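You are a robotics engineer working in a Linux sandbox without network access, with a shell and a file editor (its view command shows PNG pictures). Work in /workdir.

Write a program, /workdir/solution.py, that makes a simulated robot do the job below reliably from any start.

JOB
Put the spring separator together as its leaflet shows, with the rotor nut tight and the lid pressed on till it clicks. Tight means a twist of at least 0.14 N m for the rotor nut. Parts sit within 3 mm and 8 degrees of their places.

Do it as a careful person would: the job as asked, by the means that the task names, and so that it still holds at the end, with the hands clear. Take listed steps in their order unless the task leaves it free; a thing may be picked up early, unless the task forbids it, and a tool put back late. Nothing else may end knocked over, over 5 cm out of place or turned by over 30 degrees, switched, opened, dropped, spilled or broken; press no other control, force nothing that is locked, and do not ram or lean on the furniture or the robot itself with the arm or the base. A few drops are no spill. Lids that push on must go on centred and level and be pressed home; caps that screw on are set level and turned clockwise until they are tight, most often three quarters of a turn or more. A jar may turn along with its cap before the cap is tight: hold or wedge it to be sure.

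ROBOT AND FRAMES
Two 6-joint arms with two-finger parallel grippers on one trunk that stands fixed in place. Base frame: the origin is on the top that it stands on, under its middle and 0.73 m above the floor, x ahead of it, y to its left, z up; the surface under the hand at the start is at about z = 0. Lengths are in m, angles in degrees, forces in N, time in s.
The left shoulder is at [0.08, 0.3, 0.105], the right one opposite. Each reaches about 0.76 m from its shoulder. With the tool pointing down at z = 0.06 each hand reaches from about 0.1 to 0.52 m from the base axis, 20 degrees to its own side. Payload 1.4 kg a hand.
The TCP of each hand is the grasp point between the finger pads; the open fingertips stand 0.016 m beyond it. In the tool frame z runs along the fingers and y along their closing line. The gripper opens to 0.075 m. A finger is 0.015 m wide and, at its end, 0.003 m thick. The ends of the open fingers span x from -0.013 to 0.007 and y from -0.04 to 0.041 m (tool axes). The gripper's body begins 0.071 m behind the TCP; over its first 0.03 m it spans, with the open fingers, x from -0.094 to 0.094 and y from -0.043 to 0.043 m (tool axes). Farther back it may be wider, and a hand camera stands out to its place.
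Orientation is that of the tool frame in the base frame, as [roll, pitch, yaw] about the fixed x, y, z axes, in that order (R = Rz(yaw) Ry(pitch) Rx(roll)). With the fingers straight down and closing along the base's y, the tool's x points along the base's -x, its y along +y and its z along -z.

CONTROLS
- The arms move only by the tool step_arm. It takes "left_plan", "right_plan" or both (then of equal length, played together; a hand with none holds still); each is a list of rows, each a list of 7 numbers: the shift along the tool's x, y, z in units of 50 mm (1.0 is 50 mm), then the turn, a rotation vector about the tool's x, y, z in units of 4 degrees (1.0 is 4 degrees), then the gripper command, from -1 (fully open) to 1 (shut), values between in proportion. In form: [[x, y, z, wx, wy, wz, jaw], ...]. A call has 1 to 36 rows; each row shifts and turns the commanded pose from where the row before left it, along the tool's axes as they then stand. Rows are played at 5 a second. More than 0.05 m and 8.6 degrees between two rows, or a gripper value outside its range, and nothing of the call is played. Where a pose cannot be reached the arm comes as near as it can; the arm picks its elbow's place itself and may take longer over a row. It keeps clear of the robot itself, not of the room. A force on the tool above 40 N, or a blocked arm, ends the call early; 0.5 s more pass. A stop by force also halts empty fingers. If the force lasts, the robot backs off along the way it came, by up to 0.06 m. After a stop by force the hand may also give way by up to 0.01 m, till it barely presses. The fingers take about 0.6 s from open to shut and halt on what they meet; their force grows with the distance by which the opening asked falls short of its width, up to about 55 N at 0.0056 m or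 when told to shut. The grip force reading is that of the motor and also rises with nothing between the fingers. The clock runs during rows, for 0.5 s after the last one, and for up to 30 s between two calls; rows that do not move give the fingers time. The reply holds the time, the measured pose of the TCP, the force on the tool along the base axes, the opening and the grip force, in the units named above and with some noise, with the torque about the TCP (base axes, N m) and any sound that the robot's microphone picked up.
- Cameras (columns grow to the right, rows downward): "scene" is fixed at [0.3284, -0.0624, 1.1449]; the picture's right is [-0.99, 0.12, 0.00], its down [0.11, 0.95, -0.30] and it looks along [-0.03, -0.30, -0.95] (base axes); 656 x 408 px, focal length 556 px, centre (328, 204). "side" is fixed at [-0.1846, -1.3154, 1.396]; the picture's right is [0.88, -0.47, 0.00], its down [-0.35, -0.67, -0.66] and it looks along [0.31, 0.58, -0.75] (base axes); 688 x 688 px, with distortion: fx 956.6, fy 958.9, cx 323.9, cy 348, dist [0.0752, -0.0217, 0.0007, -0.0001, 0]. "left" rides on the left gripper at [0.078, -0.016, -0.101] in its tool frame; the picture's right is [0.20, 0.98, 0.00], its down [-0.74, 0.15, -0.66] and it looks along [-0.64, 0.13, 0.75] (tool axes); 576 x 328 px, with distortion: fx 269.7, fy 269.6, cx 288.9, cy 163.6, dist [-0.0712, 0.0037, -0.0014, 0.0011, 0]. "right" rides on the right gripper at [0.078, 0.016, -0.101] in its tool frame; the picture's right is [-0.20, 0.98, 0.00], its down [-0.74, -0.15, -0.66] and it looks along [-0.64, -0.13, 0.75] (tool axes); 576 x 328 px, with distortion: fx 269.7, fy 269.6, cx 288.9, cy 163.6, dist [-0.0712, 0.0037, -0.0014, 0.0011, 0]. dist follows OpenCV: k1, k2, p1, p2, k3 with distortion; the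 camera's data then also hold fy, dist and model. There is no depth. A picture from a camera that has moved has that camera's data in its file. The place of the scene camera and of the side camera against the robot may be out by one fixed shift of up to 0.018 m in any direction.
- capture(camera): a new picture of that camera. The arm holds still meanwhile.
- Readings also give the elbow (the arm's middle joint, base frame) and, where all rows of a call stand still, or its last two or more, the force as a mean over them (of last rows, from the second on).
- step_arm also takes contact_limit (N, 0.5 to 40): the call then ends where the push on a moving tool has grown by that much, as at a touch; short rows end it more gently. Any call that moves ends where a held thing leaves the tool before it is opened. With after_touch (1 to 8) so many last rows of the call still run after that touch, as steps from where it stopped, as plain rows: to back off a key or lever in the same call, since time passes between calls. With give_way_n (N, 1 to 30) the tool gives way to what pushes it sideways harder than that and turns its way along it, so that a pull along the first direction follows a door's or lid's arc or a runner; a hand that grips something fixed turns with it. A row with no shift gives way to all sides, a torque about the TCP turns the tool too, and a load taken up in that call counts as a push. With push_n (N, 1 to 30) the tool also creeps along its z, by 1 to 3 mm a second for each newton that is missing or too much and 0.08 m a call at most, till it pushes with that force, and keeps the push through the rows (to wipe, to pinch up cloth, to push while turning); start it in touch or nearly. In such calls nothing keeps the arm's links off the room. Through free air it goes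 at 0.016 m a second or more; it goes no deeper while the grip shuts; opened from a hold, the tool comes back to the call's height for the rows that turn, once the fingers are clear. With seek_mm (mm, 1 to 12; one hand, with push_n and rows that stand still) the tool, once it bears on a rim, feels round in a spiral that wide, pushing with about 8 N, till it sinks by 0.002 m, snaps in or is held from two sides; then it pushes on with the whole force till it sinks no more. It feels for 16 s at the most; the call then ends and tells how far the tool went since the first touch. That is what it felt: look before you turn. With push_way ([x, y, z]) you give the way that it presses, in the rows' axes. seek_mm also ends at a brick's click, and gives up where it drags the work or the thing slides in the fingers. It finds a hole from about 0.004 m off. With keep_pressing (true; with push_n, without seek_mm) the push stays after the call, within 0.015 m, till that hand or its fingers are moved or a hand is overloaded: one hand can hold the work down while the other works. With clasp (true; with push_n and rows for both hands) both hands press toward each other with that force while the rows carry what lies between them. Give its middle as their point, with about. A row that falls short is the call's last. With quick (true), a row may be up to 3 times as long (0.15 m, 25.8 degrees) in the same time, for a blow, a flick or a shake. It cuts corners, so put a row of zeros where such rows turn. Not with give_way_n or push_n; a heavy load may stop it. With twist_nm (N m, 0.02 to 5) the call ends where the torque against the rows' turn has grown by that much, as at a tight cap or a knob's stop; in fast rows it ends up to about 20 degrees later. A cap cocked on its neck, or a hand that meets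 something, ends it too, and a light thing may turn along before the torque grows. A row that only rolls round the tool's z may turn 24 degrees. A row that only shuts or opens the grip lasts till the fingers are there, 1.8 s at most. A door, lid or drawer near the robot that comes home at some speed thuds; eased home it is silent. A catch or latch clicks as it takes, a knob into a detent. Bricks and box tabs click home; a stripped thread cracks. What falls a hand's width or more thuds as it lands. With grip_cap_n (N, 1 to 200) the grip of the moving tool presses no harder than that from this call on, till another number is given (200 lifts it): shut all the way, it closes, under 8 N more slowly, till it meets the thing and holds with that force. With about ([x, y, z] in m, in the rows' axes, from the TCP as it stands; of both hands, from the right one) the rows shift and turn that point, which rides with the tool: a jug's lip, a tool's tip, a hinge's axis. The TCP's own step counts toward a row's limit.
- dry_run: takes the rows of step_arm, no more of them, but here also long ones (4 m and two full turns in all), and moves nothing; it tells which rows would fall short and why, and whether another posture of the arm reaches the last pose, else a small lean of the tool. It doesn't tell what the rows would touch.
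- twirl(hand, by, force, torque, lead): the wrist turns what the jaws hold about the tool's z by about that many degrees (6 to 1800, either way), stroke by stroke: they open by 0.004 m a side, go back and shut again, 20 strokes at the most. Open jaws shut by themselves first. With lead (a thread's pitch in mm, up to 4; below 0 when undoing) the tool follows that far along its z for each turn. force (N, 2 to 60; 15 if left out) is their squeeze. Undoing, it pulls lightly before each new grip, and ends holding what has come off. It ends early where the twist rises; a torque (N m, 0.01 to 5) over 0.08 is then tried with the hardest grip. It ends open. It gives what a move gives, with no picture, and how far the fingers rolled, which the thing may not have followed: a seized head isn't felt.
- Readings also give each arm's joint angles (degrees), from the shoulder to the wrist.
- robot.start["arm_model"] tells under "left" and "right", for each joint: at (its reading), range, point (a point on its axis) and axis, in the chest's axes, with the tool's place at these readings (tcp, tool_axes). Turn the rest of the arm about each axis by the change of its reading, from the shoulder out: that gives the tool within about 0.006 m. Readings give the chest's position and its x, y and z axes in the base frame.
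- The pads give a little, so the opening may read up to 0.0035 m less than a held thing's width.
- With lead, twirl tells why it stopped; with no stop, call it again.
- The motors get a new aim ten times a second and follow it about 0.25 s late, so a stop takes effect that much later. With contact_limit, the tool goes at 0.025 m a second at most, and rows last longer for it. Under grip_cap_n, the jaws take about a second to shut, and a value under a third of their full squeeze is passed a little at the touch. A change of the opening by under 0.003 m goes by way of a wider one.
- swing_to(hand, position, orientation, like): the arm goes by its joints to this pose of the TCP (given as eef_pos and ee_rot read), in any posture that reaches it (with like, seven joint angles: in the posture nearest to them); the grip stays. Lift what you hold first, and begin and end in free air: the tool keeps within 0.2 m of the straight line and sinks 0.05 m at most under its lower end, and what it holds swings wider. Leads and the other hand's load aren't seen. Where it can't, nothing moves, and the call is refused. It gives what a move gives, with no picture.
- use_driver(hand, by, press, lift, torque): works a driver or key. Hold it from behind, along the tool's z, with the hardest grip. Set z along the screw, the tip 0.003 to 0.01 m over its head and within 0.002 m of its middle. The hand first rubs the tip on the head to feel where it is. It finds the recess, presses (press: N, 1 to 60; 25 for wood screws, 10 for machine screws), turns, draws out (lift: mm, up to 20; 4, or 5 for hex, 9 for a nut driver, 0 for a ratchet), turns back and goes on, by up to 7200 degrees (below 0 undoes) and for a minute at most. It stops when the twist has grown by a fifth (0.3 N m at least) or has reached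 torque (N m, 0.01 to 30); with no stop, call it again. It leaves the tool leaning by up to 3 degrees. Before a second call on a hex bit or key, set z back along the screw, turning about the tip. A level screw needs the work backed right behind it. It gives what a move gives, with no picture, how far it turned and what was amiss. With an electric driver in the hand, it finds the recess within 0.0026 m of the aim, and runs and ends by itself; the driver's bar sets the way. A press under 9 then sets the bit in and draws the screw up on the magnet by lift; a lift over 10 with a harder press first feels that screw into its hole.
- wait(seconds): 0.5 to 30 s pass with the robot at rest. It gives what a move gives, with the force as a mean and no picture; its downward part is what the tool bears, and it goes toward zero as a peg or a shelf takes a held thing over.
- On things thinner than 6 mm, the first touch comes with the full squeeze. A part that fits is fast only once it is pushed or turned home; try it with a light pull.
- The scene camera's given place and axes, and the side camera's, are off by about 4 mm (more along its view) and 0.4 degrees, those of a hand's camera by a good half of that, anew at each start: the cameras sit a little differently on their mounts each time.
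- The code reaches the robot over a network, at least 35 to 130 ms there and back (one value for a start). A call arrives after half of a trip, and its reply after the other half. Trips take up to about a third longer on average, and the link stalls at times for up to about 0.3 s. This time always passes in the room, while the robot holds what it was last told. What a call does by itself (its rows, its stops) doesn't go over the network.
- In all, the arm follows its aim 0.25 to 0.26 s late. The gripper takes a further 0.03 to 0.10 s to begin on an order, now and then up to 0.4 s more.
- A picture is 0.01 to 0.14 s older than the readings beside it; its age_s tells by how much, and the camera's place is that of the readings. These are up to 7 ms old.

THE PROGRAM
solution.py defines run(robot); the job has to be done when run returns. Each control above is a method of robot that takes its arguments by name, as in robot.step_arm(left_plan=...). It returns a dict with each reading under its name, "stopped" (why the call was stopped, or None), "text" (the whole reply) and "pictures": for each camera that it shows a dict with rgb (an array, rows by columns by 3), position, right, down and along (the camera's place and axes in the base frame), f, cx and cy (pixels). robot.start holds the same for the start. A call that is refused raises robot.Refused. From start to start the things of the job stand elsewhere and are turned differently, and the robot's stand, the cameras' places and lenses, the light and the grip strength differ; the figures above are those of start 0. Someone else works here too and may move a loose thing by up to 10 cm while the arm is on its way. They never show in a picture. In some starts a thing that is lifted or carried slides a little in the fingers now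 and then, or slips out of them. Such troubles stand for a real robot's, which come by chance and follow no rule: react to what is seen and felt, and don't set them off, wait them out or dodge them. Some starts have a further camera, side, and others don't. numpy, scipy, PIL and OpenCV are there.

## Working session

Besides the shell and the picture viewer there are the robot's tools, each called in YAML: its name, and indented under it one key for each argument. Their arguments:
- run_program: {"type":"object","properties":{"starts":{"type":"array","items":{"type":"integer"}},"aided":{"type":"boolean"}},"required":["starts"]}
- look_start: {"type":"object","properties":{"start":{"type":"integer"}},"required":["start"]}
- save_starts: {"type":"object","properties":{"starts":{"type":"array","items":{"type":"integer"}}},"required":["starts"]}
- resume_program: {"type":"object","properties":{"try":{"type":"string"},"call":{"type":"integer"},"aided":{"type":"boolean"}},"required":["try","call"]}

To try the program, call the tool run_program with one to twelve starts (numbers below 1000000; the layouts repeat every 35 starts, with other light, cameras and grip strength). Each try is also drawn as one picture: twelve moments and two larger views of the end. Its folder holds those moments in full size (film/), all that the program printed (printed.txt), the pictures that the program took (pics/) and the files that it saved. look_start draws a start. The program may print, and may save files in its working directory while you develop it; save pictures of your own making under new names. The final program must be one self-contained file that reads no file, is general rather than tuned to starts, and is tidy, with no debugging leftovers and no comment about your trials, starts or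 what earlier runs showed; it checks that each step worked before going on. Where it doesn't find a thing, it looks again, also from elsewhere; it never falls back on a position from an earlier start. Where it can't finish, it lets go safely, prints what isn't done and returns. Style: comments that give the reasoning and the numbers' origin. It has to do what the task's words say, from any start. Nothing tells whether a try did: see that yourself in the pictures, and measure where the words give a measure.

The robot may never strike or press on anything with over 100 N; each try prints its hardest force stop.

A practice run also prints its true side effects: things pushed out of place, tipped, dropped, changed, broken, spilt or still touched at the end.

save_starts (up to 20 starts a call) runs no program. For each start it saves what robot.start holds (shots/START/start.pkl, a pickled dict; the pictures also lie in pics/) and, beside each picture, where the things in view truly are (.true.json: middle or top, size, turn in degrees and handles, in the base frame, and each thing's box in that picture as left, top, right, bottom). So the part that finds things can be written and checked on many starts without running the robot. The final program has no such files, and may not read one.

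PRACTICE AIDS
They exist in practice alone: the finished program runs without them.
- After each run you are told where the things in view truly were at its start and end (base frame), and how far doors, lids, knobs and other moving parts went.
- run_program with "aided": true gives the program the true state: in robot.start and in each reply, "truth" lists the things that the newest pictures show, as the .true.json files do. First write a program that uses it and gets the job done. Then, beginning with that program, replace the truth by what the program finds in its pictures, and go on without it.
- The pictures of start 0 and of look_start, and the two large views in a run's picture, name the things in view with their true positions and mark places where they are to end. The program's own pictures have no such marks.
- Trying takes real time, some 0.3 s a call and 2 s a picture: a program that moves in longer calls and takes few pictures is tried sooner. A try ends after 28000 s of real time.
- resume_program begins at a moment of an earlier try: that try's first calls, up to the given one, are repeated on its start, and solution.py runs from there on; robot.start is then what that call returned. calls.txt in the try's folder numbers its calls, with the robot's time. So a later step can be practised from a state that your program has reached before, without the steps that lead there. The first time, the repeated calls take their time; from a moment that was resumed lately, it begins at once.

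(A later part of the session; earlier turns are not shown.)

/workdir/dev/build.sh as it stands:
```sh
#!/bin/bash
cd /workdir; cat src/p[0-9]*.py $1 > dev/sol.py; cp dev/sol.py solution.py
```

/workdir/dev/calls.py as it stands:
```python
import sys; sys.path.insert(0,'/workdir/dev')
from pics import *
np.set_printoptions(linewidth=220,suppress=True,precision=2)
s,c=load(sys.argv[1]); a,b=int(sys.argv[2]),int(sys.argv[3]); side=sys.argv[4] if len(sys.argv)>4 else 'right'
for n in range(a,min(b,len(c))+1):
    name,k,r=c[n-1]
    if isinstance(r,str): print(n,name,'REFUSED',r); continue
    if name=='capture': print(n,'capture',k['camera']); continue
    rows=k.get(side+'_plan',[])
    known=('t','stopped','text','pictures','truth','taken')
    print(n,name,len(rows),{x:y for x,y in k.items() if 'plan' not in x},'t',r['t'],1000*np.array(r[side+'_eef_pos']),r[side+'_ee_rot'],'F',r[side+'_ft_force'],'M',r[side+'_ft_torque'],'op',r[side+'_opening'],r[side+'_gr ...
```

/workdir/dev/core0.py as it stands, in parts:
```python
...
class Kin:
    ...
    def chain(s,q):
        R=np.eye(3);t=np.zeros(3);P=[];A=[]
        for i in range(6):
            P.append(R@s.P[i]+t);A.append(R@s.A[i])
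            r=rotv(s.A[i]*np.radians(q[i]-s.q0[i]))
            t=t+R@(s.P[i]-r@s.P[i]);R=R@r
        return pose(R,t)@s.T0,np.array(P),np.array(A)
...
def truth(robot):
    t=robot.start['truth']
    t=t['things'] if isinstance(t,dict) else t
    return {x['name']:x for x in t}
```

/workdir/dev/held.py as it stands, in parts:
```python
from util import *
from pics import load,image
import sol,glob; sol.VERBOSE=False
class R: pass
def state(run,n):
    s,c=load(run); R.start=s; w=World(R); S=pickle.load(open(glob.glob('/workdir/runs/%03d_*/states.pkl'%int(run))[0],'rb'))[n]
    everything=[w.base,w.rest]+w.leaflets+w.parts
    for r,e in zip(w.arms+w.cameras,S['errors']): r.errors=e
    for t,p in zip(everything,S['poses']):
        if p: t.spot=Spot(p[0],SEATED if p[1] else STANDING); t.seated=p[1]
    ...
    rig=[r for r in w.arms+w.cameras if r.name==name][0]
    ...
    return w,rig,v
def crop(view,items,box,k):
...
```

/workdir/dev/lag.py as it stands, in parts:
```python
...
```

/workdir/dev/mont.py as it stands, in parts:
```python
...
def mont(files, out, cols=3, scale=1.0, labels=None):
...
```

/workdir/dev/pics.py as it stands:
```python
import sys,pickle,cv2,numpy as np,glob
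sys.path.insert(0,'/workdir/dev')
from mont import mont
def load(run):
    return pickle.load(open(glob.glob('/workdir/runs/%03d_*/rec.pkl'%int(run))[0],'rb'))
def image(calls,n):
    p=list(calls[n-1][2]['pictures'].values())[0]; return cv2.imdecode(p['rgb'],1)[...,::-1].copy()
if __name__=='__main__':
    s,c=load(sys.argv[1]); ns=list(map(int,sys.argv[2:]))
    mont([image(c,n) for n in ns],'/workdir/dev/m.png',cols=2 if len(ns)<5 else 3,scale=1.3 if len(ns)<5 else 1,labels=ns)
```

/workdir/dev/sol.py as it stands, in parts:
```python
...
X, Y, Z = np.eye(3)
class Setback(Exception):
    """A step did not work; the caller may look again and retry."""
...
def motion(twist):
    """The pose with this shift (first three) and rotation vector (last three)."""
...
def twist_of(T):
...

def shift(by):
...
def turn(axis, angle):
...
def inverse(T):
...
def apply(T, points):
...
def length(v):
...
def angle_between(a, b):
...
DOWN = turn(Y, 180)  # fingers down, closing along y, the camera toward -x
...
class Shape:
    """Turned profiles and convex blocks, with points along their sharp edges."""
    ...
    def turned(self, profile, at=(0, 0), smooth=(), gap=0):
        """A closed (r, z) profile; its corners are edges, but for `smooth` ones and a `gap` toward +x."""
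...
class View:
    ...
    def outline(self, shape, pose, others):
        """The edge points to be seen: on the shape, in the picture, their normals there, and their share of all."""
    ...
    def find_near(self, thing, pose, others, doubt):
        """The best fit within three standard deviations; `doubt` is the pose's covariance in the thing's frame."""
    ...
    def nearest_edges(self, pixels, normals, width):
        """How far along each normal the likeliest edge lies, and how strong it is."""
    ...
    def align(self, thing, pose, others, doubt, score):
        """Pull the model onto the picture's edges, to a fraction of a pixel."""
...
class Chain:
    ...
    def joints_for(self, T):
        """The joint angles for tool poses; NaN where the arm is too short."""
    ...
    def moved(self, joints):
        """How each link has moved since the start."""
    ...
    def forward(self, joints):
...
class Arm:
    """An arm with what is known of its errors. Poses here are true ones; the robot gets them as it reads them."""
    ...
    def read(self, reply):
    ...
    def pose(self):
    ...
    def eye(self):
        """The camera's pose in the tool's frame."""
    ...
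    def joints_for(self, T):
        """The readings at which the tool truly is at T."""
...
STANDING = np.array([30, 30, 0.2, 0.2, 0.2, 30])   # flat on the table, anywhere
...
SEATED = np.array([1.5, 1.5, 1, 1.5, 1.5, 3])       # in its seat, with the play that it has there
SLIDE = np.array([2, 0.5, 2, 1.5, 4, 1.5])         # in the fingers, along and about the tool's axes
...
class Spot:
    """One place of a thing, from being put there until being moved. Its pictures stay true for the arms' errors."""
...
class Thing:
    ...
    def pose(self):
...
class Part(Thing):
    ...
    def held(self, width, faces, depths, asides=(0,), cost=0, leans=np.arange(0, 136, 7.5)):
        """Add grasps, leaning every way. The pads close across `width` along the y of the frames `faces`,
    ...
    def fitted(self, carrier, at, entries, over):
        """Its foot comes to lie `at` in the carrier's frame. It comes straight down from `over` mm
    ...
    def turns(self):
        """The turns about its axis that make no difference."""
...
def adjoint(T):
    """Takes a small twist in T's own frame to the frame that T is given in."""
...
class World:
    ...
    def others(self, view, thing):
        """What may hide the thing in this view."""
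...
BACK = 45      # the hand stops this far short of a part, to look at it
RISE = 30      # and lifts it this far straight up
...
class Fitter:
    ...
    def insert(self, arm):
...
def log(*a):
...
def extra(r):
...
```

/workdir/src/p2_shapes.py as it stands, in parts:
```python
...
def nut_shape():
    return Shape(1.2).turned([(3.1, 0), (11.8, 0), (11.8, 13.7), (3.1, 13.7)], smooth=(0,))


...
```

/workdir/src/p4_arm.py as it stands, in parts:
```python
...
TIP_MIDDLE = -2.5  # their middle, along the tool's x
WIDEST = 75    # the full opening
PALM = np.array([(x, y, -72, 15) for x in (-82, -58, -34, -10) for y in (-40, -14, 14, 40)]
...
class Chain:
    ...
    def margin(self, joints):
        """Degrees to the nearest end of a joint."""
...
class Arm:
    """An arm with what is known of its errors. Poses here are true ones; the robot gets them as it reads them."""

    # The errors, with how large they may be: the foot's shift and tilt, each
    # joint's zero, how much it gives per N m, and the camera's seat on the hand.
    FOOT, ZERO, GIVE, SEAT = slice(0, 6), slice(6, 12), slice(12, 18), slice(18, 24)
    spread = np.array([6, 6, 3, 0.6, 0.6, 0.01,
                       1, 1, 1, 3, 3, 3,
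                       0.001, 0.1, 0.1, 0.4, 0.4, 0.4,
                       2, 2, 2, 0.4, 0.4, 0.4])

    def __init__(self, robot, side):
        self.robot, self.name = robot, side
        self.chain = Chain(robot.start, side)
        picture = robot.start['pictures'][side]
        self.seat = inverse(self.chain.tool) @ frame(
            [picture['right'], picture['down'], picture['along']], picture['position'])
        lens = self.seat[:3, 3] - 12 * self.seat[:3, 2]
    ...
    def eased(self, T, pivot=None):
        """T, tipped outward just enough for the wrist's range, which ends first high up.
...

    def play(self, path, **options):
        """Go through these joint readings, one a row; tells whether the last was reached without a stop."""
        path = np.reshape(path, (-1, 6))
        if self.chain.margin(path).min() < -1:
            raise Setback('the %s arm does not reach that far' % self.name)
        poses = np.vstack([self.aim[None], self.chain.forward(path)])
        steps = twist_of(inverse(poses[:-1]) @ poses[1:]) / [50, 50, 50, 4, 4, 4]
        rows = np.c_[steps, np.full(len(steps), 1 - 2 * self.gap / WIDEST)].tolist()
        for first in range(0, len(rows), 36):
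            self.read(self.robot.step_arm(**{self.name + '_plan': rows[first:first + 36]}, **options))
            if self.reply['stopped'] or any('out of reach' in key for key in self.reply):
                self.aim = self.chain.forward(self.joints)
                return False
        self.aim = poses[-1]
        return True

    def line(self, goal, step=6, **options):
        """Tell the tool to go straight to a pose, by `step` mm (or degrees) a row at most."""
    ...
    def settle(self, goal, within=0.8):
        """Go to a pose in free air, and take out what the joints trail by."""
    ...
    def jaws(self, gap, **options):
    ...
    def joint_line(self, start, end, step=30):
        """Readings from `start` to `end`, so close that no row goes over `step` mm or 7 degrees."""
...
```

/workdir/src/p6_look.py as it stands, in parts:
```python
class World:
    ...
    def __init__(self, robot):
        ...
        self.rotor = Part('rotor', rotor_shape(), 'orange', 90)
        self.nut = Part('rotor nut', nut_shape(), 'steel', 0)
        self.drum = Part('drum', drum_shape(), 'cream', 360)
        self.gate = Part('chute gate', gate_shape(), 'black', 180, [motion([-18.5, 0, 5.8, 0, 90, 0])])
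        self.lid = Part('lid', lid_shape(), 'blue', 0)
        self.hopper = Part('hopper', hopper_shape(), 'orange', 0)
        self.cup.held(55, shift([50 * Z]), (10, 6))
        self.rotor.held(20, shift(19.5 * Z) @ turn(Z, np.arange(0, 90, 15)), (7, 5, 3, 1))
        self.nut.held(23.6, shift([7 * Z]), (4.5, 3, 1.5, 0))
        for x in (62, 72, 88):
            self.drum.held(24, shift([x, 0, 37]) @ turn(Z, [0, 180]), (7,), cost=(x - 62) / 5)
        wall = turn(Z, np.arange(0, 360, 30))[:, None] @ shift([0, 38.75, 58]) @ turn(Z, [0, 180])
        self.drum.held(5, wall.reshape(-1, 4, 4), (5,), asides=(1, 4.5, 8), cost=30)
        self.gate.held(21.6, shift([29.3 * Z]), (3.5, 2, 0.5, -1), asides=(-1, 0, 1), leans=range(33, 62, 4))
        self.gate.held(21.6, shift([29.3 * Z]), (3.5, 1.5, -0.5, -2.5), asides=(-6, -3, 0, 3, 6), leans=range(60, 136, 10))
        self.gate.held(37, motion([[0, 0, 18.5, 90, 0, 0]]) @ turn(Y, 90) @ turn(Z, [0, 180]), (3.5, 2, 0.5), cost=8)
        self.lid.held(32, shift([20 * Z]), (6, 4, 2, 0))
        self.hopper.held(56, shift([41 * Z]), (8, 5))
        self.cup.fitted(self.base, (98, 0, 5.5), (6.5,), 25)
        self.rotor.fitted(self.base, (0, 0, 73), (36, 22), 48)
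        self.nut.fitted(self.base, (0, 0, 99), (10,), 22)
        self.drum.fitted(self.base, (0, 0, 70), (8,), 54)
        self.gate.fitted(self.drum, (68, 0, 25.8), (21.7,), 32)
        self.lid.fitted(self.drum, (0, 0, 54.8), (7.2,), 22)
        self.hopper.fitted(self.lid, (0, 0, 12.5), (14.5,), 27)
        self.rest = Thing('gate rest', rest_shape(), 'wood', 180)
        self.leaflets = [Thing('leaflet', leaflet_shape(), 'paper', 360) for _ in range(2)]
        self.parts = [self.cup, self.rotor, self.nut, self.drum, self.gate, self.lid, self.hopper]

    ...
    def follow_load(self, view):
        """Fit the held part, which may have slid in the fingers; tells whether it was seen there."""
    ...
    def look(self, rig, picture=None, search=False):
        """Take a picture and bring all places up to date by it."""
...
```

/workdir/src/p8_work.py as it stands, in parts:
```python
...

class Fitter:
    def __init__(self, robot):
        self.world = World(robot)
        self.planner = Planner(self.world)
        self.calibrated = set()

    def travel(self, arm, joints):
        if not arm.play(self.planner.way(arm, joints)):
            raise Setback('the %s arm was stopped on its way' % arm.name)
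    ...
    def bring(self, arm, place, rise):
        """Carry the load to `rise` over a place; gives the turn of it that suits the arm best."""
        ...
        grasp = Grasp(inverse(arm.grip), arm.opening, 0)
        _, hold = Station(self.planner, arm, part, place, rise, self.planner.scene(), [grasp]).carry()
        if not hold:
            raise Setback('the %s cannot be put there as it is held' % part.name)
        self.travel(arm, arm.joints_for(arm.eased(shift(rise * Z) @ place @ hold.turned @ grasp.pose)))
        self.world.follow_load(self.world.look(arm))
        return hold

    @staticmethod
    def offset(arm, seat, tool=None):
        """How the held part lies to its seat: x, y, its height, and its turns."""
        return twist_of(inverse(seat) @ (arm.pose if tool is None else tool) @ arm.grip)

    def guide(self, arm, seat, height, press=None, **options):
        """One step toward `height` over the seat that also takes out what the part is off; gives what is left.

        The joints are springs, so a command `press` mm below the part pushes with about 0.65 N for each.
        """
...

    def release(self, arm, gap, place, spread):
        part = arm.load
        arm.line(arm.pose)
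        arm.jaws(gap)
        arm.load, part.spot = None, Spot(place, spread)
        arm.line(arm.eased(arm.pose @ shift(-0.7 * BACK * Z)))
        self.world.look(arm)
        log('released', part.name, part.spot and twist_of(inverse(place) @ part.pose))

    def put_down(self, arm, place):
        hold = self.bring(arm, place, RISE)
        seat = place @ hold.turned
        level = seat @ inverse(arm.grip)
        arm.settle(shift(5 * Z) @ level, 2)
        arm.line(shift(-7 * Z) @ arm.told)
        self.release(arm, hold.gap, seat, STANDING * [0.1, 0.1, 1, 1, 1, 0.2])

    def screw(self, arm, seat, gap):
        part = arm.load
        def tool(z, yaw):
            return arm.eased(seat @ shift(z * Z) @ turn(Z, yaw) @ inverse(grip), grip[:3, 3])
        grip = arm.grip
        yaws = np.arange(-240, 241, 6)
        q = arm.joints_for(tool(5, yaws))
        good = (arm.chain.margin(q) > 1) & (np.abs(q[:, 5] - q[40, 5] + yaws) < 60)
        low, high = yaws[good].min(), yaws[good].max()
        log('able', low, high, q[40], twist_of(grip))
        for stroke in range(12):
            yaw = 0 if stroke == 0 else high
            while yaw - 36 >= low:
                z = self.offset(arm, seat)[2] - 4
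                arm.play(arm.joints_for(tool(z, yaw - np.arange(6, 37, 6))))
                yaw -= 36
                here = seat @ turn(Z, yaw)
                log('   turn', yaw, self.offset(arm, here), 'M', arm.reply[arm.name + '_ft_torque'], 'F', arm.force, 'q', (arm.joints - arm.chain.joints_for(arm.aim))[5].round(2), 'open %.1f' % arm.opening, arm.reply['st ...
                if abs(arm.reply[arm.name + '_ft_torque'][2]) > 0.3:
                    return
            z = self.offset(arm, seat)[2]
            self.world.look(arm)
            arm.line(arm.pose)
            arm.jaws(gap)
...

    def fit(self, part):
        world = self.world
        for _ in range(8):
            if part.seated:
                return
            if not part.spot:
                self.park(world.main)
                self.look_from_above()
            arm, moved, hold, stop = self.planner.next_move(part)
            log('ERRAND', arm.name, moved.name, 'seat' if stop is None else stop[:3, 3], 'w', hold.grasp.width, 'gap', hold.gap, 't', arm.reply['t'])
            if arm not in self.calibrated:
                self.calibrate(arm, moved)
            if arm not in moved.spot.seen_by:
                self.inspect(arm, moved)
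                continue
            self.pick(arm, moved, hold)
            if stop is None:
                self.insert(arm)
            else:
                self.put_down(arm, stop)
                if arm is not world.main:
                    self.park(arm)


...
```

run_program:
  starts: [4]
  aided: true

```text
start 4: the program ran to its end; ended at 72 s after 25 calls; force stops 0; side effects: none; picture: runs/015_start4/film.png
truly, at the start (base frame, m): catch cup middle [0.48, -0.317, 0.028], turned -151.0 degrees; orange rotor middle [0.174, -0.018, 0.013], turned 113.0 degrees; separator drum middle [0.344, 0.093, 0.031], turned 57.0 degrees; chute gate middle [0.151, -0.218, 0.006], turned -51.0 degrees; feed hopper middle [0.365, -0.32, 0.023], turned -103.0 degrees; rotor nut middle [0.18, -0.111, 0.007], turned -153.0 degrees; drum lid middle [0.251, -0.357, 0.014], turned -93.0 degrees; thumb nut middle [0.383, 0.283, 0.007], turned 90.0 degrees; thumb nut middle [0.373, 0.353, 0.007], turned 90.0 degrees; press bridge middle [0.463, 0.318, 0.006], turned -86.0 degrees; palm knob middle [0.283, 0.328, 0.015], turned 90.0 degrees; gate rest middle [0.238, -0.152, 0.007], turned 0.0 degrees; brass die middle [0.243, 0.473, 0.008], turned -84.0 degrees; spring separator leaflet middle [0.632, -0.122, 0.133], turned -90.0 degrees; hand press leaflet middle [0.632, 0.488, 0.133], turned -90.0 degrees; press ram middle [0.448, 0.673, 0.045], turned -95.0 degrees
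truly, at the end (base frame, m): catch cup middle [0.48, -0.317, 0.028], turned -151.0 degrees; orange rotor middle [0.174, -0.018, 0.013], turned 113.0 degrees; separator drum middle [0.344, 0.093, 0.031], turned 57.0 degrees; chute gate middle [0.151, -0.218, 0.006], turned -51.0 degrees; feed hopper middle [0.365, -0.32, 0.023], turned -103.0 degrees; rotor nut middle [0.18, -0.111, 0.007], turned -153.0 degrees; drum lid middle [0.251, -0.357, 0.014], turned -93.0 degrees; gate rest middle [0.238, -0.152, 0.007], turned 0.0 degrees; palm knob middle [0.283, 0.328, 0.015], turned 90.0 degrees; thumb nut middle [0.373, 0.353, 0.007], turned 90.0 degrees; thumb nut middle [0.383, 0.283, 0.007], turned 90.0 degrees; brass die middle [0.243, 0.473, 0.008], turned -84.0 degrees; press bridge middle [0.463, 0.318, 0.006], turned -86.0 degrees; return spring middle [0.358, 0.638, 0.025], turned 90.0 degrees
calls 25 real 106 cpu 44
```

```bash
cd /workdir && export OMP_NUM_THREADS=1 OPENBLAS_NUM_THREADS=1; tail -42 runs/015*/log.txt | cut -c1-200; sed -i 's/run=14/run=15/; s/\[-6:\]/[-7:]/' dev/t11.py; python3 dev/t11.py
```

```text
[8]
look right base 0.59 rotor 0.62 drum 0.76  gate 0.49 lid 0.51
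way right 0.8 (4, np.float64(0.0), np.float64(0.0))
[10]
look right base 0.50 drum 0.62  gate 0.44
way right 0.2 (4, np.float64(0.0), np.float64(7.999999999999999))
[12]
look right base 0.62 h cup 0.67 drum 0.59 opper 0.72
way right 0.8 (4, np.float64(0.0), np.float64(0.0))
[14]
look right base 0.57  rest 0.54 rotor 0.63 r nut 0.51  gate 0.57
way right 0.8 (4, np.float64(8.0), np.float64(8.0))
[16]
look right base 0.56  rest 0.58 r nut 0.50  gate 0.41 opper 0.51
way right 6.2 (4, np.float64(0.0), np.float64(0.0))
[18]
look right base 0.53  rest 0.47 rotor 0.54 r nut 0.50  gate 0.54 lid 0.48 opper 0.64
views 299
way right 0.8 (4, np.float64(0.0), np.float64(8.0))
[20]
    track rotor nut share 1.00 merit 0.32 chi 20.5
    track drum share 0.90 merit 0.53 chi 47.2
look right base 0.50  rest 0.47 drum 0.53
AT [[147.24  82.09]]
views 327
way right 0.8 (4, np.float64(0.0), np.float64(8.0))
[22]
look right base 0.50  rest 0.47 r nut 0.42  gate 0.36 lid 0.56
AT [[135.35  81.09]]
views 321
way right 0.8 (4, np.float64(0.0), np.float64(0.0))
[24]
    track rotor nut share 1.00 merit 0.36 chi 1.2
    track chute gate share 0.42 merit 0.34 chi 36.0
look right base 0.43  rest 0.45 lid 0.52 opper 0.65
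AT [[193.02  53.09]]
views 47
way right 0.8 (4, np.float64(18.0), np.float64(0.0))
the right arm was stopped on its way
views 0
views 0
views 0
```

View /workdir/dev/m.png

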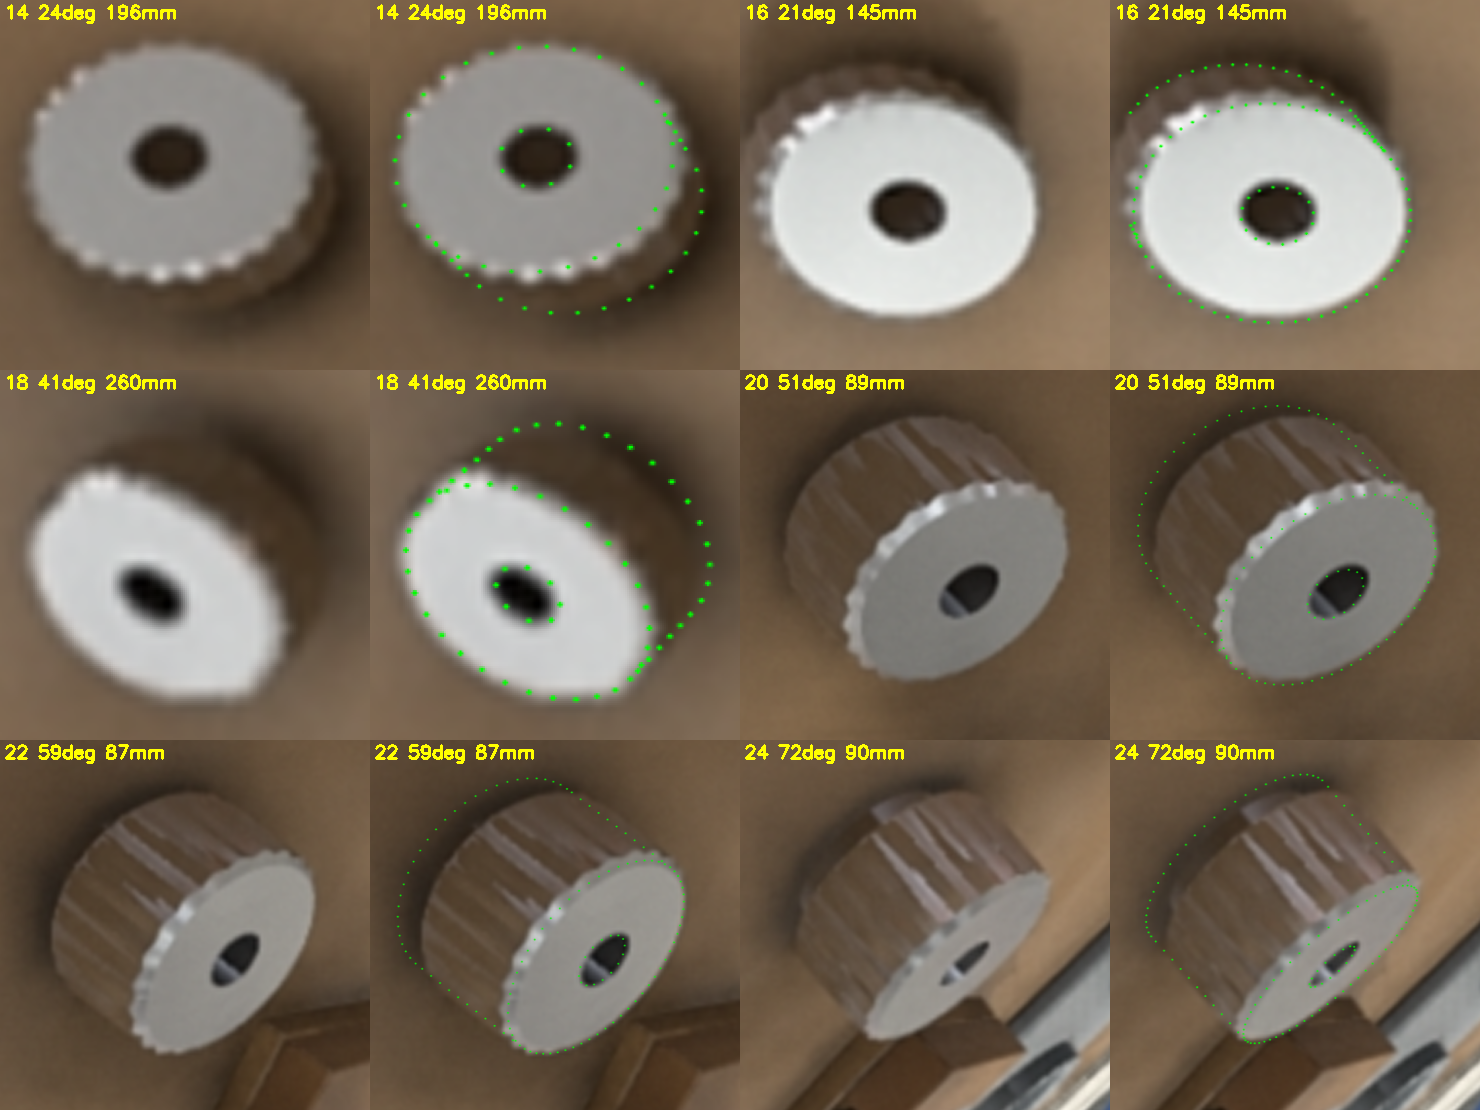

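```bash
cd /workdir && export OMP_NUM_THREADS=1 OPENBLAS_NUM_THREADS=1; python3 dev/calls.py 15 23 25 | cut -c1-700; cat > dev/t12.py <<'E'
from held import *
from scipy.optimize import minimize
V=[state(15,n) for n in (14,16,20,22,24)]
H=[state(12,n) for n in (89,91,101)]+[state(13,31)]
def shape(p,smooth):
    rb,rt,ro,zc,zl=p
    return Shape(1.2).turned([(rb,0),(9.5,0),(9.5,zl),(ro,zl),(ro,14-zc),(rt,14),(rb,14)],smooth=smooth)
def cost(p,smooth=(0,1,2),show=False):
    tot=0; sh=shape(p,smooth); out=[]
    for w,arm,v in V+H:
        w.nut.shape=sh
        if arm.load:
            g=inverse(shift(7*Z)@DOWN@shift([2.5,0,4.5-16-3])); A=adjoint(inverse(g)@shift(10*Z))
            if not hasattr(v,'P'): v.P=v.find_near(w.nut,inverse(arm.eye)@g,w.others(v,w.nut),A@np.diag(SLIDE**2)@A.T).pose
            D=A@np.diag(SLIDE**2)@A.T
        else:
            D=np.diag([1,1,0.4,0.3,0.3,1])**2.
            if not hasattr(v,'P'): v.P=v.find_near(w.nut,v.from_base@w.nut.pose,w.others(v,w.nut),D).pose
        f=v.align(w.nut,v.P,w.others(v,w.nut),D,1)
        pts,px,nm,_=v.outline(sh,f.pose,w.others(v,w.nut)); gaps,st=v.nearest_edges(px,nm,1)
        tot+=np.mean(np.minimum(gaps**2,0.6)*(st>0.03)+0.6*(st<=0.03))
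        if show:
            c=px.mean(0).round().astype(int); r=int(5000/f.pose[2,3]); x0,y0=np.maximum(c-r,0)
            out.append(cv2.resize(crop(v,[(sh,f.pose)],(x0,y0,x0+2*r,y0+2*r),6),(480,480),interpolation=cv2.INTER_AREA))
            P=v.pose@f.pose; print('matched %.2f'%f.merit,apply(inverse(w.base.pose)@P,7*Z[None])[0],'tilt %.1f'%angle_between(P[:3,2],Z),v.truth['rotor nut']['centre'],v.truth['rotor nut']['tilt'])
    if show: mont(out,'dev/m.png',cols=3,scale=1)
    return tot
p=np.array([3.1,11.3,12.2,1.0,3.0])
r=minimize(cost,p,method='Powell',options=dict(xtol=0.03,ftol=0.003,maxfev=220,direc=np.eye(5)*0.2)); print(r.x,r.fun,cost(p)); cost(r.x,show=True)
E
timeout 550 python3 dev/t12.py
```

```text
23 step_arm 6 {} t 65.7 [ 210.1 -116.1   59.7] [125.0, 53.4, 131.2] F [0.0, -0.5, -0.4] M [0.0, 0.0, 0.05] op 0.0751 0.0  
24 capture right
25 step_arm 18 {} t 72.1 [176.2 -79.5  43.8] [163.9, 53.0, -145.8] F [-0.8, -1.1, -0.9] M [-0.01, 0.01, -0.01] op 0.0751 0.0  
[ 3.25 11.38 12.18  1.    3.  ] 1.143042842563756 1.2664466637428848
matched 0.79 [  29.43 -167.6     6.31] tilt 0.1 [0.18, -0.111, 0.007] 0
matched 0.66 [  28.94 -167.55    5.7 ] tilt 0.1 [0.18, -0.111, 0.007] 0
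matched 0.86 [  28.71 -167.72    5.82] tilt 0.1 [0.18, -0.111, 0.007] 0
matched 0.86 [  29.36 -167.21    5.91] tilt 0.2 [0.18, -0.111, 0.007] 0
matched 0.83 [  29.16 -167.82    6.05] tilt 0.4 [0.18, -0.111, 0.007] 0
matched 1.00 [-69.08 -38.95  29.  ] tilt 2.0 [0.26, 0.035, 0.033] 0
matched 0.94 [ -1.73  -0.67 117.54] tilt 3.1 [0.296, -0.03, 0.118] 3
matched 0.99 [  1.77   1.96 117.09] tilt 4.6 [0.299, -0.033, 0.117] 5
matched 1.00 [-33.88 -44.35 190.31] tilt 32.0 [0.255, 0.0, 0.19] 32
```

View /workdir/dev/m.png

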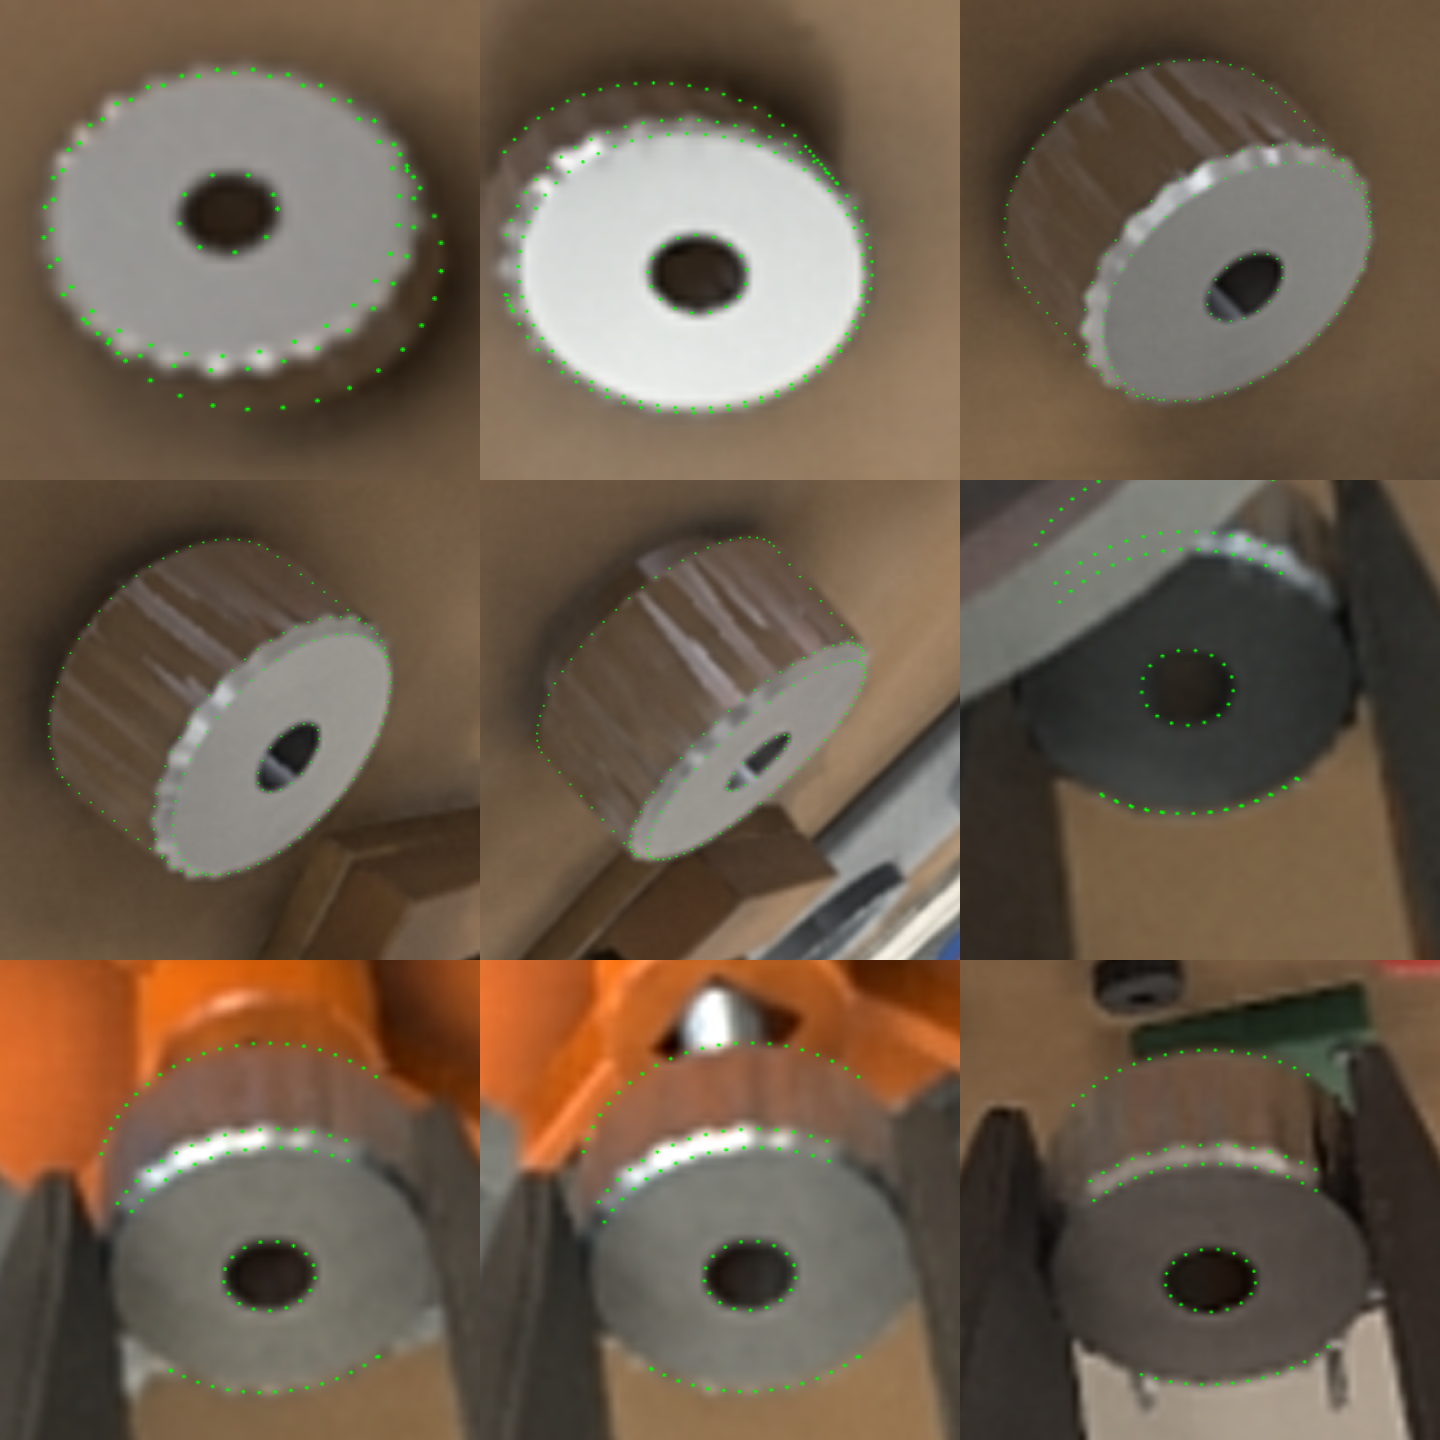

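```bash
cd /workdir && export OMP_NUM_THREADS=1 OPENBLAS_NUM_THREADS=1; python3 - <<'E'
import sys; sys.path.insert(0,'dev')
from pics import *
s,c=load(15); print(c[24][2]['text'])
E
python3 dev/lag.py 15 21 25
```

```text
t: 72.1
left_eef_pos: [0.2209, 0.3004, 0.1875]
left_ee_rot: [-179.9, 25.0, 179.9]
left_ft_force: [0.2, -0.7, 0.2]
left_ft_torque: [0.01, -0.01, 0.01]
left_opening: 0.0751
left_gripper_force: 0.0
left_joint angles: [-0.3, -34.9, 0.0, 114.8, 75.2, 89.8, -0.3]
left_elbow: [-0.0708, 0.2991, 0.3209]
right_eef_pos: [0.1762, -0.0795, 0.0438]
right_ee_rot: [163.9, 53.0, -145.8]
right_ft_force: [-0.8, -1.1, -0.9]
right_ft_torque: [-0.01, 0.01, -0.01]
right_opening: 0.0751
right_gripper_force: 0.0
right_joint angles: [65.1, -43.4, 0.0, 165.2, 4.0, 99.0, 18.2]
right_elbow: [-0.0081, -0.446, 0.297]
right hand out of reach, approached as far as the arm can: row 14 (row 14: the arm would meet the robot's body; short by 0.003 m and 5.0 degrees)
right joints allow a turn about the tool's z of: [80.0, 0.0]
chest position: [-0.0002, -0.0, 0.1049]
chest axes: [[1.0, 0.0, 0.0], [0.0, 1.0, 0.0], [0.0, 0.0, 1.0]]
21 10 dcmd [27.68 -6.68  5.01  5.71 52.12 30.75] dq [26.93 -6.85  4.92  5.72 51.06 30.56] lag [-0.35 -0.25 -0.01  0.16 -0.32 -0.09] xyz lag [ 0.54 -0.5   0.11]
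23 6 dcmd [ 9.64  5.97 -4.49 10.78 10.69  0.48] dq [ 9.65  5.91 -3.85  9.7  10.7  -0.18] lag [-0.33 -0.32  0.63 -0.92 -0.3  -0.75] xyz lag [ 0.53 -0.94 -1.8 ]
25 18 dcmd [-24.11  -0.94  -1.18 -11.08 -69.14 -76.2 ] dq [-18.7   -4.37  -1.37  -7.8  -54.35 -59.28] lag [ 5.08 -3.74  0.44  2.36 14.48 16.17] xyz lag [ 5.27 -6.34  6.15]
```

```bash
cd /workdir && export OMP_NUM_THREADS=1 OPENBLAS_NUM_THREADS=1; cat > /tmp/t.py <<'E'
import sys; sys.path.insert(0,'/workdir/dev')
from held import *
for run in (12,13,15):
    S=pickle.load(open(glob.glob('/workdir/runs/%03d*/states.pkl'%run)[0],'rb')); n=list(S)[-1]
    w,arm,v=state(run,n); arm=w.arms[0]; print(run,arm.errors)
    for m in ((298,-32),(348,-32),(298,-82),(348,-82),(298,-132),(348,-132),(348,-182),(348,-282),(348,-382)):
        T=shift([*m,128])@DOWN; print('   ',m,arm.joints_for(T)[3].round(1),arm.chain.joints_for(T)[3].round(1),end='')
    print()
E
python3 /tmp/t.py
```

```text
12 [ 0.08 -8.69 -0.86 -0.39 -0.89 -0.   -0.06  0.01  0.59  0.96  0.4  -0.11  0.    0.03  0.02  0.25  0.38 -0.17 -2.82  1.82 -7.25 -0.02 -0.21  0.11]
    (298, -32) 82.5 82.4    (348, -32) 89.1 88.5    (298, -82) 78.9 79.2    (348, -82) 83.5 83.5    (298, -132) 76.9 77.4    (348, -132) 80.3 80.6    (348, -182) 78.4 78.9    (348, -282) 76.9 77.7    (348, -382) 77.3 78.2
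13 [-4.29  3.59  1.83  0.19 -0.65  0.    0.46  0.23  0.35 -2.96  0.54  3.4   0.    0.04 -0.03  0.13  0.54  0.16  2.08 -0.45 -0.8  -0.08 -0.02 -0.18]
    (298, -32) 85.1 82.4    (348, -32) 91.3 88.4    (298, -82) 81.9 79.2    (348, -82) 86.3 83.5    (298, -132) 80.1 77.4    (348, -132) 83.4 80.6    (348, -182) 81.7 78.9    (348, -282) 80.4 77.6    (348, -382) 81.1 78.2
15 [ 2.8   2.71  0.44 -0.22 -0.78 -0.   -0.07  0.05  0.5  -0.89  0.12  0.86  0.    0.03 -0.01  0.32  0.81  0.09 -0.54  0.38 -1.8   0.08 -0.01  0.07]
    (298, -32) 82.8 82.5    (348, -32) 88.6 88.5    (298, -82) 79.7 79.3    (348, -82) 83.8 83.5    (298, -132) 78.0 77.5    (348, -132) 81.1 80.6    (348, -182) 79.5 79.0    (348, -282) 78.3 77.7    (348, -382) 78.9 78.2
```

```bash
cd /workdir && export OMP_NUM_THREADS=1 OPENBLAS_NUM_THREADS=1; cat > dev/t13.py <<'E'
import sys; sys.path.insert(0,'/workdir/dev')
from pics import *
from sol import *
for run in sys.argv[1:]:
    s,c=load(run); side='right'
    class R: start=s
    arm=Arm(R,side); aim=arm.aim; L=[];T=[]
    for n,(name,k,r) in enumerate(c,1):
        if name!='step_arm' or side+'_plan' not in k or isinstance(r,str): continue
        for row in k[side+'_plan']: aim=aim@motion(np.array(row[:6])*[50,50,50,4,4,4])
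        arm.read(r); q=arm.chain.joints_for(aim)
        if r['stopped'] or any('out of reach' in x for x in r): aim=arm.chain.forward(arm.joints); continue
        F=arm.chain.moved(arm.joints); ax=(F[:,:3,:3]@arm.chain.axes[...,None])[...,0]; pts=apply(F,arm.chain.points[:,None])[:,0]
        tcp=arm.chain.forward(arm.joints)[:3,3]
        tau=(ax*(np.cross((tcp-pts)/1000,r[side+'_ft_force'])+r[side+'_ft_torque'])).sum(1)
        L.append(np.radians(arm.joints-q)); T.append(tau)
    L=np.array(L);T=np.array(T)
    for j in range(6):
        A=np.c_[L[:,j],np.ones(len(L))]; k,b=np.linalg.lstsq(A,T[:,j],rcond=None)[0]
        print(run,j+1,'K %.1f b %.2f'%(k,b),'corr %.2f'%np.corrcoef(L[:,j],T[:,j])[0,1],'sd lag %.2f deg tau %.3f'%(np.degrees(L[:,j].std()),T[:,j].std()))
E
python3 dev/t13.py 11 12
```

```text
11 1 K 20.0 b -0.01 corr 0.33 sd lag 0.19 deg tau 0.197
11 2 K -21.7 b 0.01 corr -0.36 sd lag 0.31 deg tau 0.326
11 3 K 54.1 b -0.02 corr 0.43 sd lag 0.37 deg tau 0.818
11 4 K -44.7 b 0.11 corr -0.33 sd lag 0.24 deg tau 0.558
11 5 K -21.9 b 0.05 corr -0.41 sd lag 0.12 deg tau 0.115
11 6 K 5.9 b -0.01 corr 0.41 sd lag 0.20 deg tau 0.051
12 1 K 4.6 b 0.03 corr 0.05 sd lag 0.15 deg tau 0.237
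12 2 K 72.0 b -0.08 corr 0.73 sd lag 0.49 deg tau 0.837
12 3 K 36.6 b 0.08 corr 0.24 sd lag 0.42 deg tau 1.132
12 4 K 13.5 b -0.04 corr 0.52 sd lag 1.86 deg tau 0.851
12 5 K 0.8 b -0.03 corr 0.03 sd lag 0.24 deg tau 0.128
12 6 K 4.0 b -0.01 corr 0.49 sd lag 0.89 deg tau 0.127
```

```bash
cd /workdir && python3 - <<'E'
p='src/p2_shapes.py'; s=open(p).read()
s=s.replace('''    return Shape(1.2).turned([(3.1, 0), (11.8, 0), (11.8, 13.7), (3.1, 13.7)], smooth=(0,))''',
'''    """A knurled head with a chamfer, on a collar."""
    return Shape(1.2).turned([(3.25, 0), (9.5, 0), (9.5, 3), (12.2, 3), (12.2, 13), (11.4, 14), (3.25, 14)],
                             smooth=(0, 1, 2))''')
open(p,'w').write(s)
p='src/p6_look.py'; s=open(p).read()
s=s.replace("self.nut.held(23.6, shift([7 * Z]), (4.5, 3, 1.5, 0))","self.nut.held(24.2, shift([8 * Z]), (5, 3.5, 2, 0.5))")
s=s.replace("self.nut.fitted(self.base, (0, 0, 99), (10,), 22)","self.nut.fitted(self.base, (0, 0, 99), (10,), 28)")
open(p,'w').write(s)
p='src/p4_arm.py'; s=open(p).read()
s=s.replace("2, 2, 2, 0.4, 0.4, 0.4])","2, 2, 4, 0.4, 0.4, 0.4])")
s=s.replace('''    def play(self, path''','''    def springs(self, force, torque=0 * Z):
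        """How far the joints' command has to lead them (degrees) to press on the load's foot like this (N, N m)."""
        F = self.chain.moved(self.joints)
        axes, points = (F[:, :3, :3] @ self.chain.axes[..., None])[..., 0], apply(F, self.chain.points[:, None])[:, 0]
        levers = ((self.pose @ self.grip)[:3, 3] - points) / 1000
        return np.degrees((axes * (np.cross(levers, force) + torque)).sum(1) / STIFFNESS)

    def play(self, path''')
s=s.replace("WIDEST = 75 ","STIFFNESS = np.array([80, 80, 80, 40, 10, 10])  # of the joints, in N m per radian\nWIDEST = 75 ")
open(p,'w').write(s)
p='src/p8_work.py'; s=open(p).read()
a=s.index("    @staticmethod\n    def offset"); b=s.index("    def fit(self, part)")
s=s[:a]+'''    def release(self, arm, gap, place, spread):
        part = arm.load
        arm.line(arm.pose)
        arm.jaws(gap)
        arm.load, part.spot = None, Spot(place, spread)
        arm.line(arm.eased(arm.pose @ shift(-0.7 * BACK * Z)))
        self.world.look(arm)
        log('released', part.name, part.spot and twist_of(inverse(place) @ part.pose))

    def put_down(self, arm, place):
        hold = self.bring(arm, place, RISE)
        seat = place @ hold.turned
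        level = seat @ inverse(arm.grip)
        arm.settle(shift(5 * Z) @ level, 2)
        arm.line(shift(-7 * Z) @ arm.told)
        self.release(arm, hold.gap, seat, STANDING * [0.1, 0.1, 1, 1, 1, 0.2])

    def enter(self, job, entry, sink=2.5):
        """Centre the part just over an entry and push it in."""
        for attempt in range(4):
            job.hover(entry + 6)
            self.world.follow_load(self.world.look(job.arm))
            for height in (3, 2, 1.5, 1.5, 1.5, 1.5):
                if job.hover(entry + height) < 0.5 and height < 3:
                    break
            for radius in (0, 0, 3, 5):
                job.press(2.5, radius)
                if job.offset[2] < entry - sink:
                    return
        raise Setback('the %s does not go in' % job.arm.load.name)

    def stroke(self, arm, place, grip):
        """The turns about the place's z, every 6 degrees, of the longest clockwise stroke with this grip."""
        yaws = np.arange(360, -360, -6)
        tools = place @ turn(Z, yaws) @ inverse(grip)
        able = arm.chain.margin(arm.joints_for(tools)) > 1
        runs = np.split(yaws, np.flatnonzero(~able))
        return max(runs, key=len)[1:]

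    def screw(self, job, gap):
        arm = job.arm
        yaws = self.stroke(arm, job.part.place @ shift(10 * Z), arm.grip)
        log('stroke', yaws[0], yaws[-1])
        for stroke in range(12):
            for yaw in np.array_split(yaws, len(yaws) // 5):
                job.twist(yaw, 2.5)
                if abs(arm.reply[arm.name + '_ft_torque'][2]) > 0.3:
                    return
            z = job.offset[2]
            self.world.follow_load(self.world.look(arm))
            if stroke == 0 and z > 9: return
            arm.line(arm.pose)
            arm.jaws(gap)
            arm.play(arm.joints_for(job.part.place @ shift(z * Z) @ turn(Z, yaws[::-1]) @ inverse(arm.grip)))
            job.turned = turn(Z, yaws[0])
            arm.settle(job.seat @ shift(z * Z) @ inverse(arm.grip), 1.2)
            arm.jaws(0)

    def insert(self, arm):
        part, world = arm.load, self.world
        hold = self.bring(arm, part.place, part.over)
        job = Insertion(arm, hold.turned)
        if part is world.nut:
            job.turned = turn(Z, self.stroke(arm, part.place @ shift(10 * Z), arm.grip)[0])
            arm.play(arm.joint_line(arm.chain.joints_for(arm.aim), arm.joints_for(arm.eased(job.seat @ shift(part.over * Z) @ inverse(arm.grip)))))
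            self.enter(job, 10, 0.8)
            job.press(3); job.press(3)
            self.screw(job, hold.gap)
        else:
            for entry in part.entries:
                self.enter(job, entry, 4 if part is world.gate else 2.5)
                if part is world.gate: world.follow_load(world.look(arm)); log('drum', twist_of(inverse(world.drum.place) @ world.drum.pose))
            for force in (3, 3, 3, 3) + (5, 8, 11, 14, 17, 20, 24, 28) * (part is world.lid):
                job.press(force)
                if part is world.lid and extra(arm.reply): break
        world.follow_load(world.look(arm))
        part.seated = True
        self.release(arm, hold.gap, job.seat, SEATED)

'''+s[b:]
s=s.replace('''class Fitter:''','''class Insertion:
    """Small moves of a held part at its seat."""

    def __init__(self, arm, turned):
        self.arm, self.part, self.turned = arm, arm.load, turned
        self.lead = np.zeros(6)  # what the command has to be off for the part to be on its mark

    @property
    def seat(self):
        return self.part.place @ self.turned

    @property
    def offset(self):
        """How the part lies to its seat: x, y, its height, and its turns."""
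        return twist_of(inverse(self.seat) @ self.arm.pose @ self.arm.grip)

    def joints(self, height, offsets=np.zeros(6)):
        arm = self.arm
        return arm.joints_for(shift(self.lead[:3]) @ arm.eased(self.seat @ shift(height * Z) @ motion(offsets) @ inverse(arm.grip)))

    def note(self, what):
        arm = self.arm
        log('   ' + what, self.offset, 'lead', self.lead[:3], 'F', arm.force, 'M', arm.reply[arm.name + '_ft_torque'], 'lag', arm.joints - arm.chain.joints_for(arm.aim), 'open %.1f' % arm.opening, arm.reply['stopped'] or '', extra(arm.reply))

    def hover(self, height):
        """Go to `height` over the seat and learn from the miss; gives how far to the side the part is."""
        arm = self.arm
        arm.play(arm.joint_line(arm.chain.joints_for(arm.aim), self.joints(height), 6))
        miss = height * Z - self.offset[:3]
        self.note('hover %.1f' % height)
        self.lead[:3] = np.clip(self.lead[:3] + 0.6 * self.seat[:3, :3] @ miss, -4, 4)
        return length(miss[:2])

    def press(self, force, radius=0):
        """Push down, and rub round in a spiral of this radius with a little twist to and fro."""
        t = np.linspace(0, 1, 31)[1:] if radius else np.ones(2)
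        swell = radius * np.minimum(1.25 * t, 5 - 5 * t)
        rub = swell[:, None] * np.c_[np.cos(8 * np.pi * t), np.sin(8 * np.pi * t), np.zeros((len(t), 3)), np.sin(5 * np.pi * t)]
        self.arm.play(self.joints(self.offset[2], rub) + self.arm.springs(-force * Z))
        self.note('press %.1f %.1f' % (force, radius))

    def twist(self, yaws, force):
        height, self.turned = self.offset[2], turn(Z, yaws[-1])
        self.arm.play(self.joints(height, np.outer(yaws - yaws[-1], np.eye(6)[5])) + self.arm.springs(-force * Z))
        self.note('twist %.0f' % yaws[-1])


class Fitter:''')
open(p,'w').write(s)
E
dev/build.sh; python3 -c "import sys; sys.path.insert(0,'dev'); import sol"
```

```text
(no output)
```

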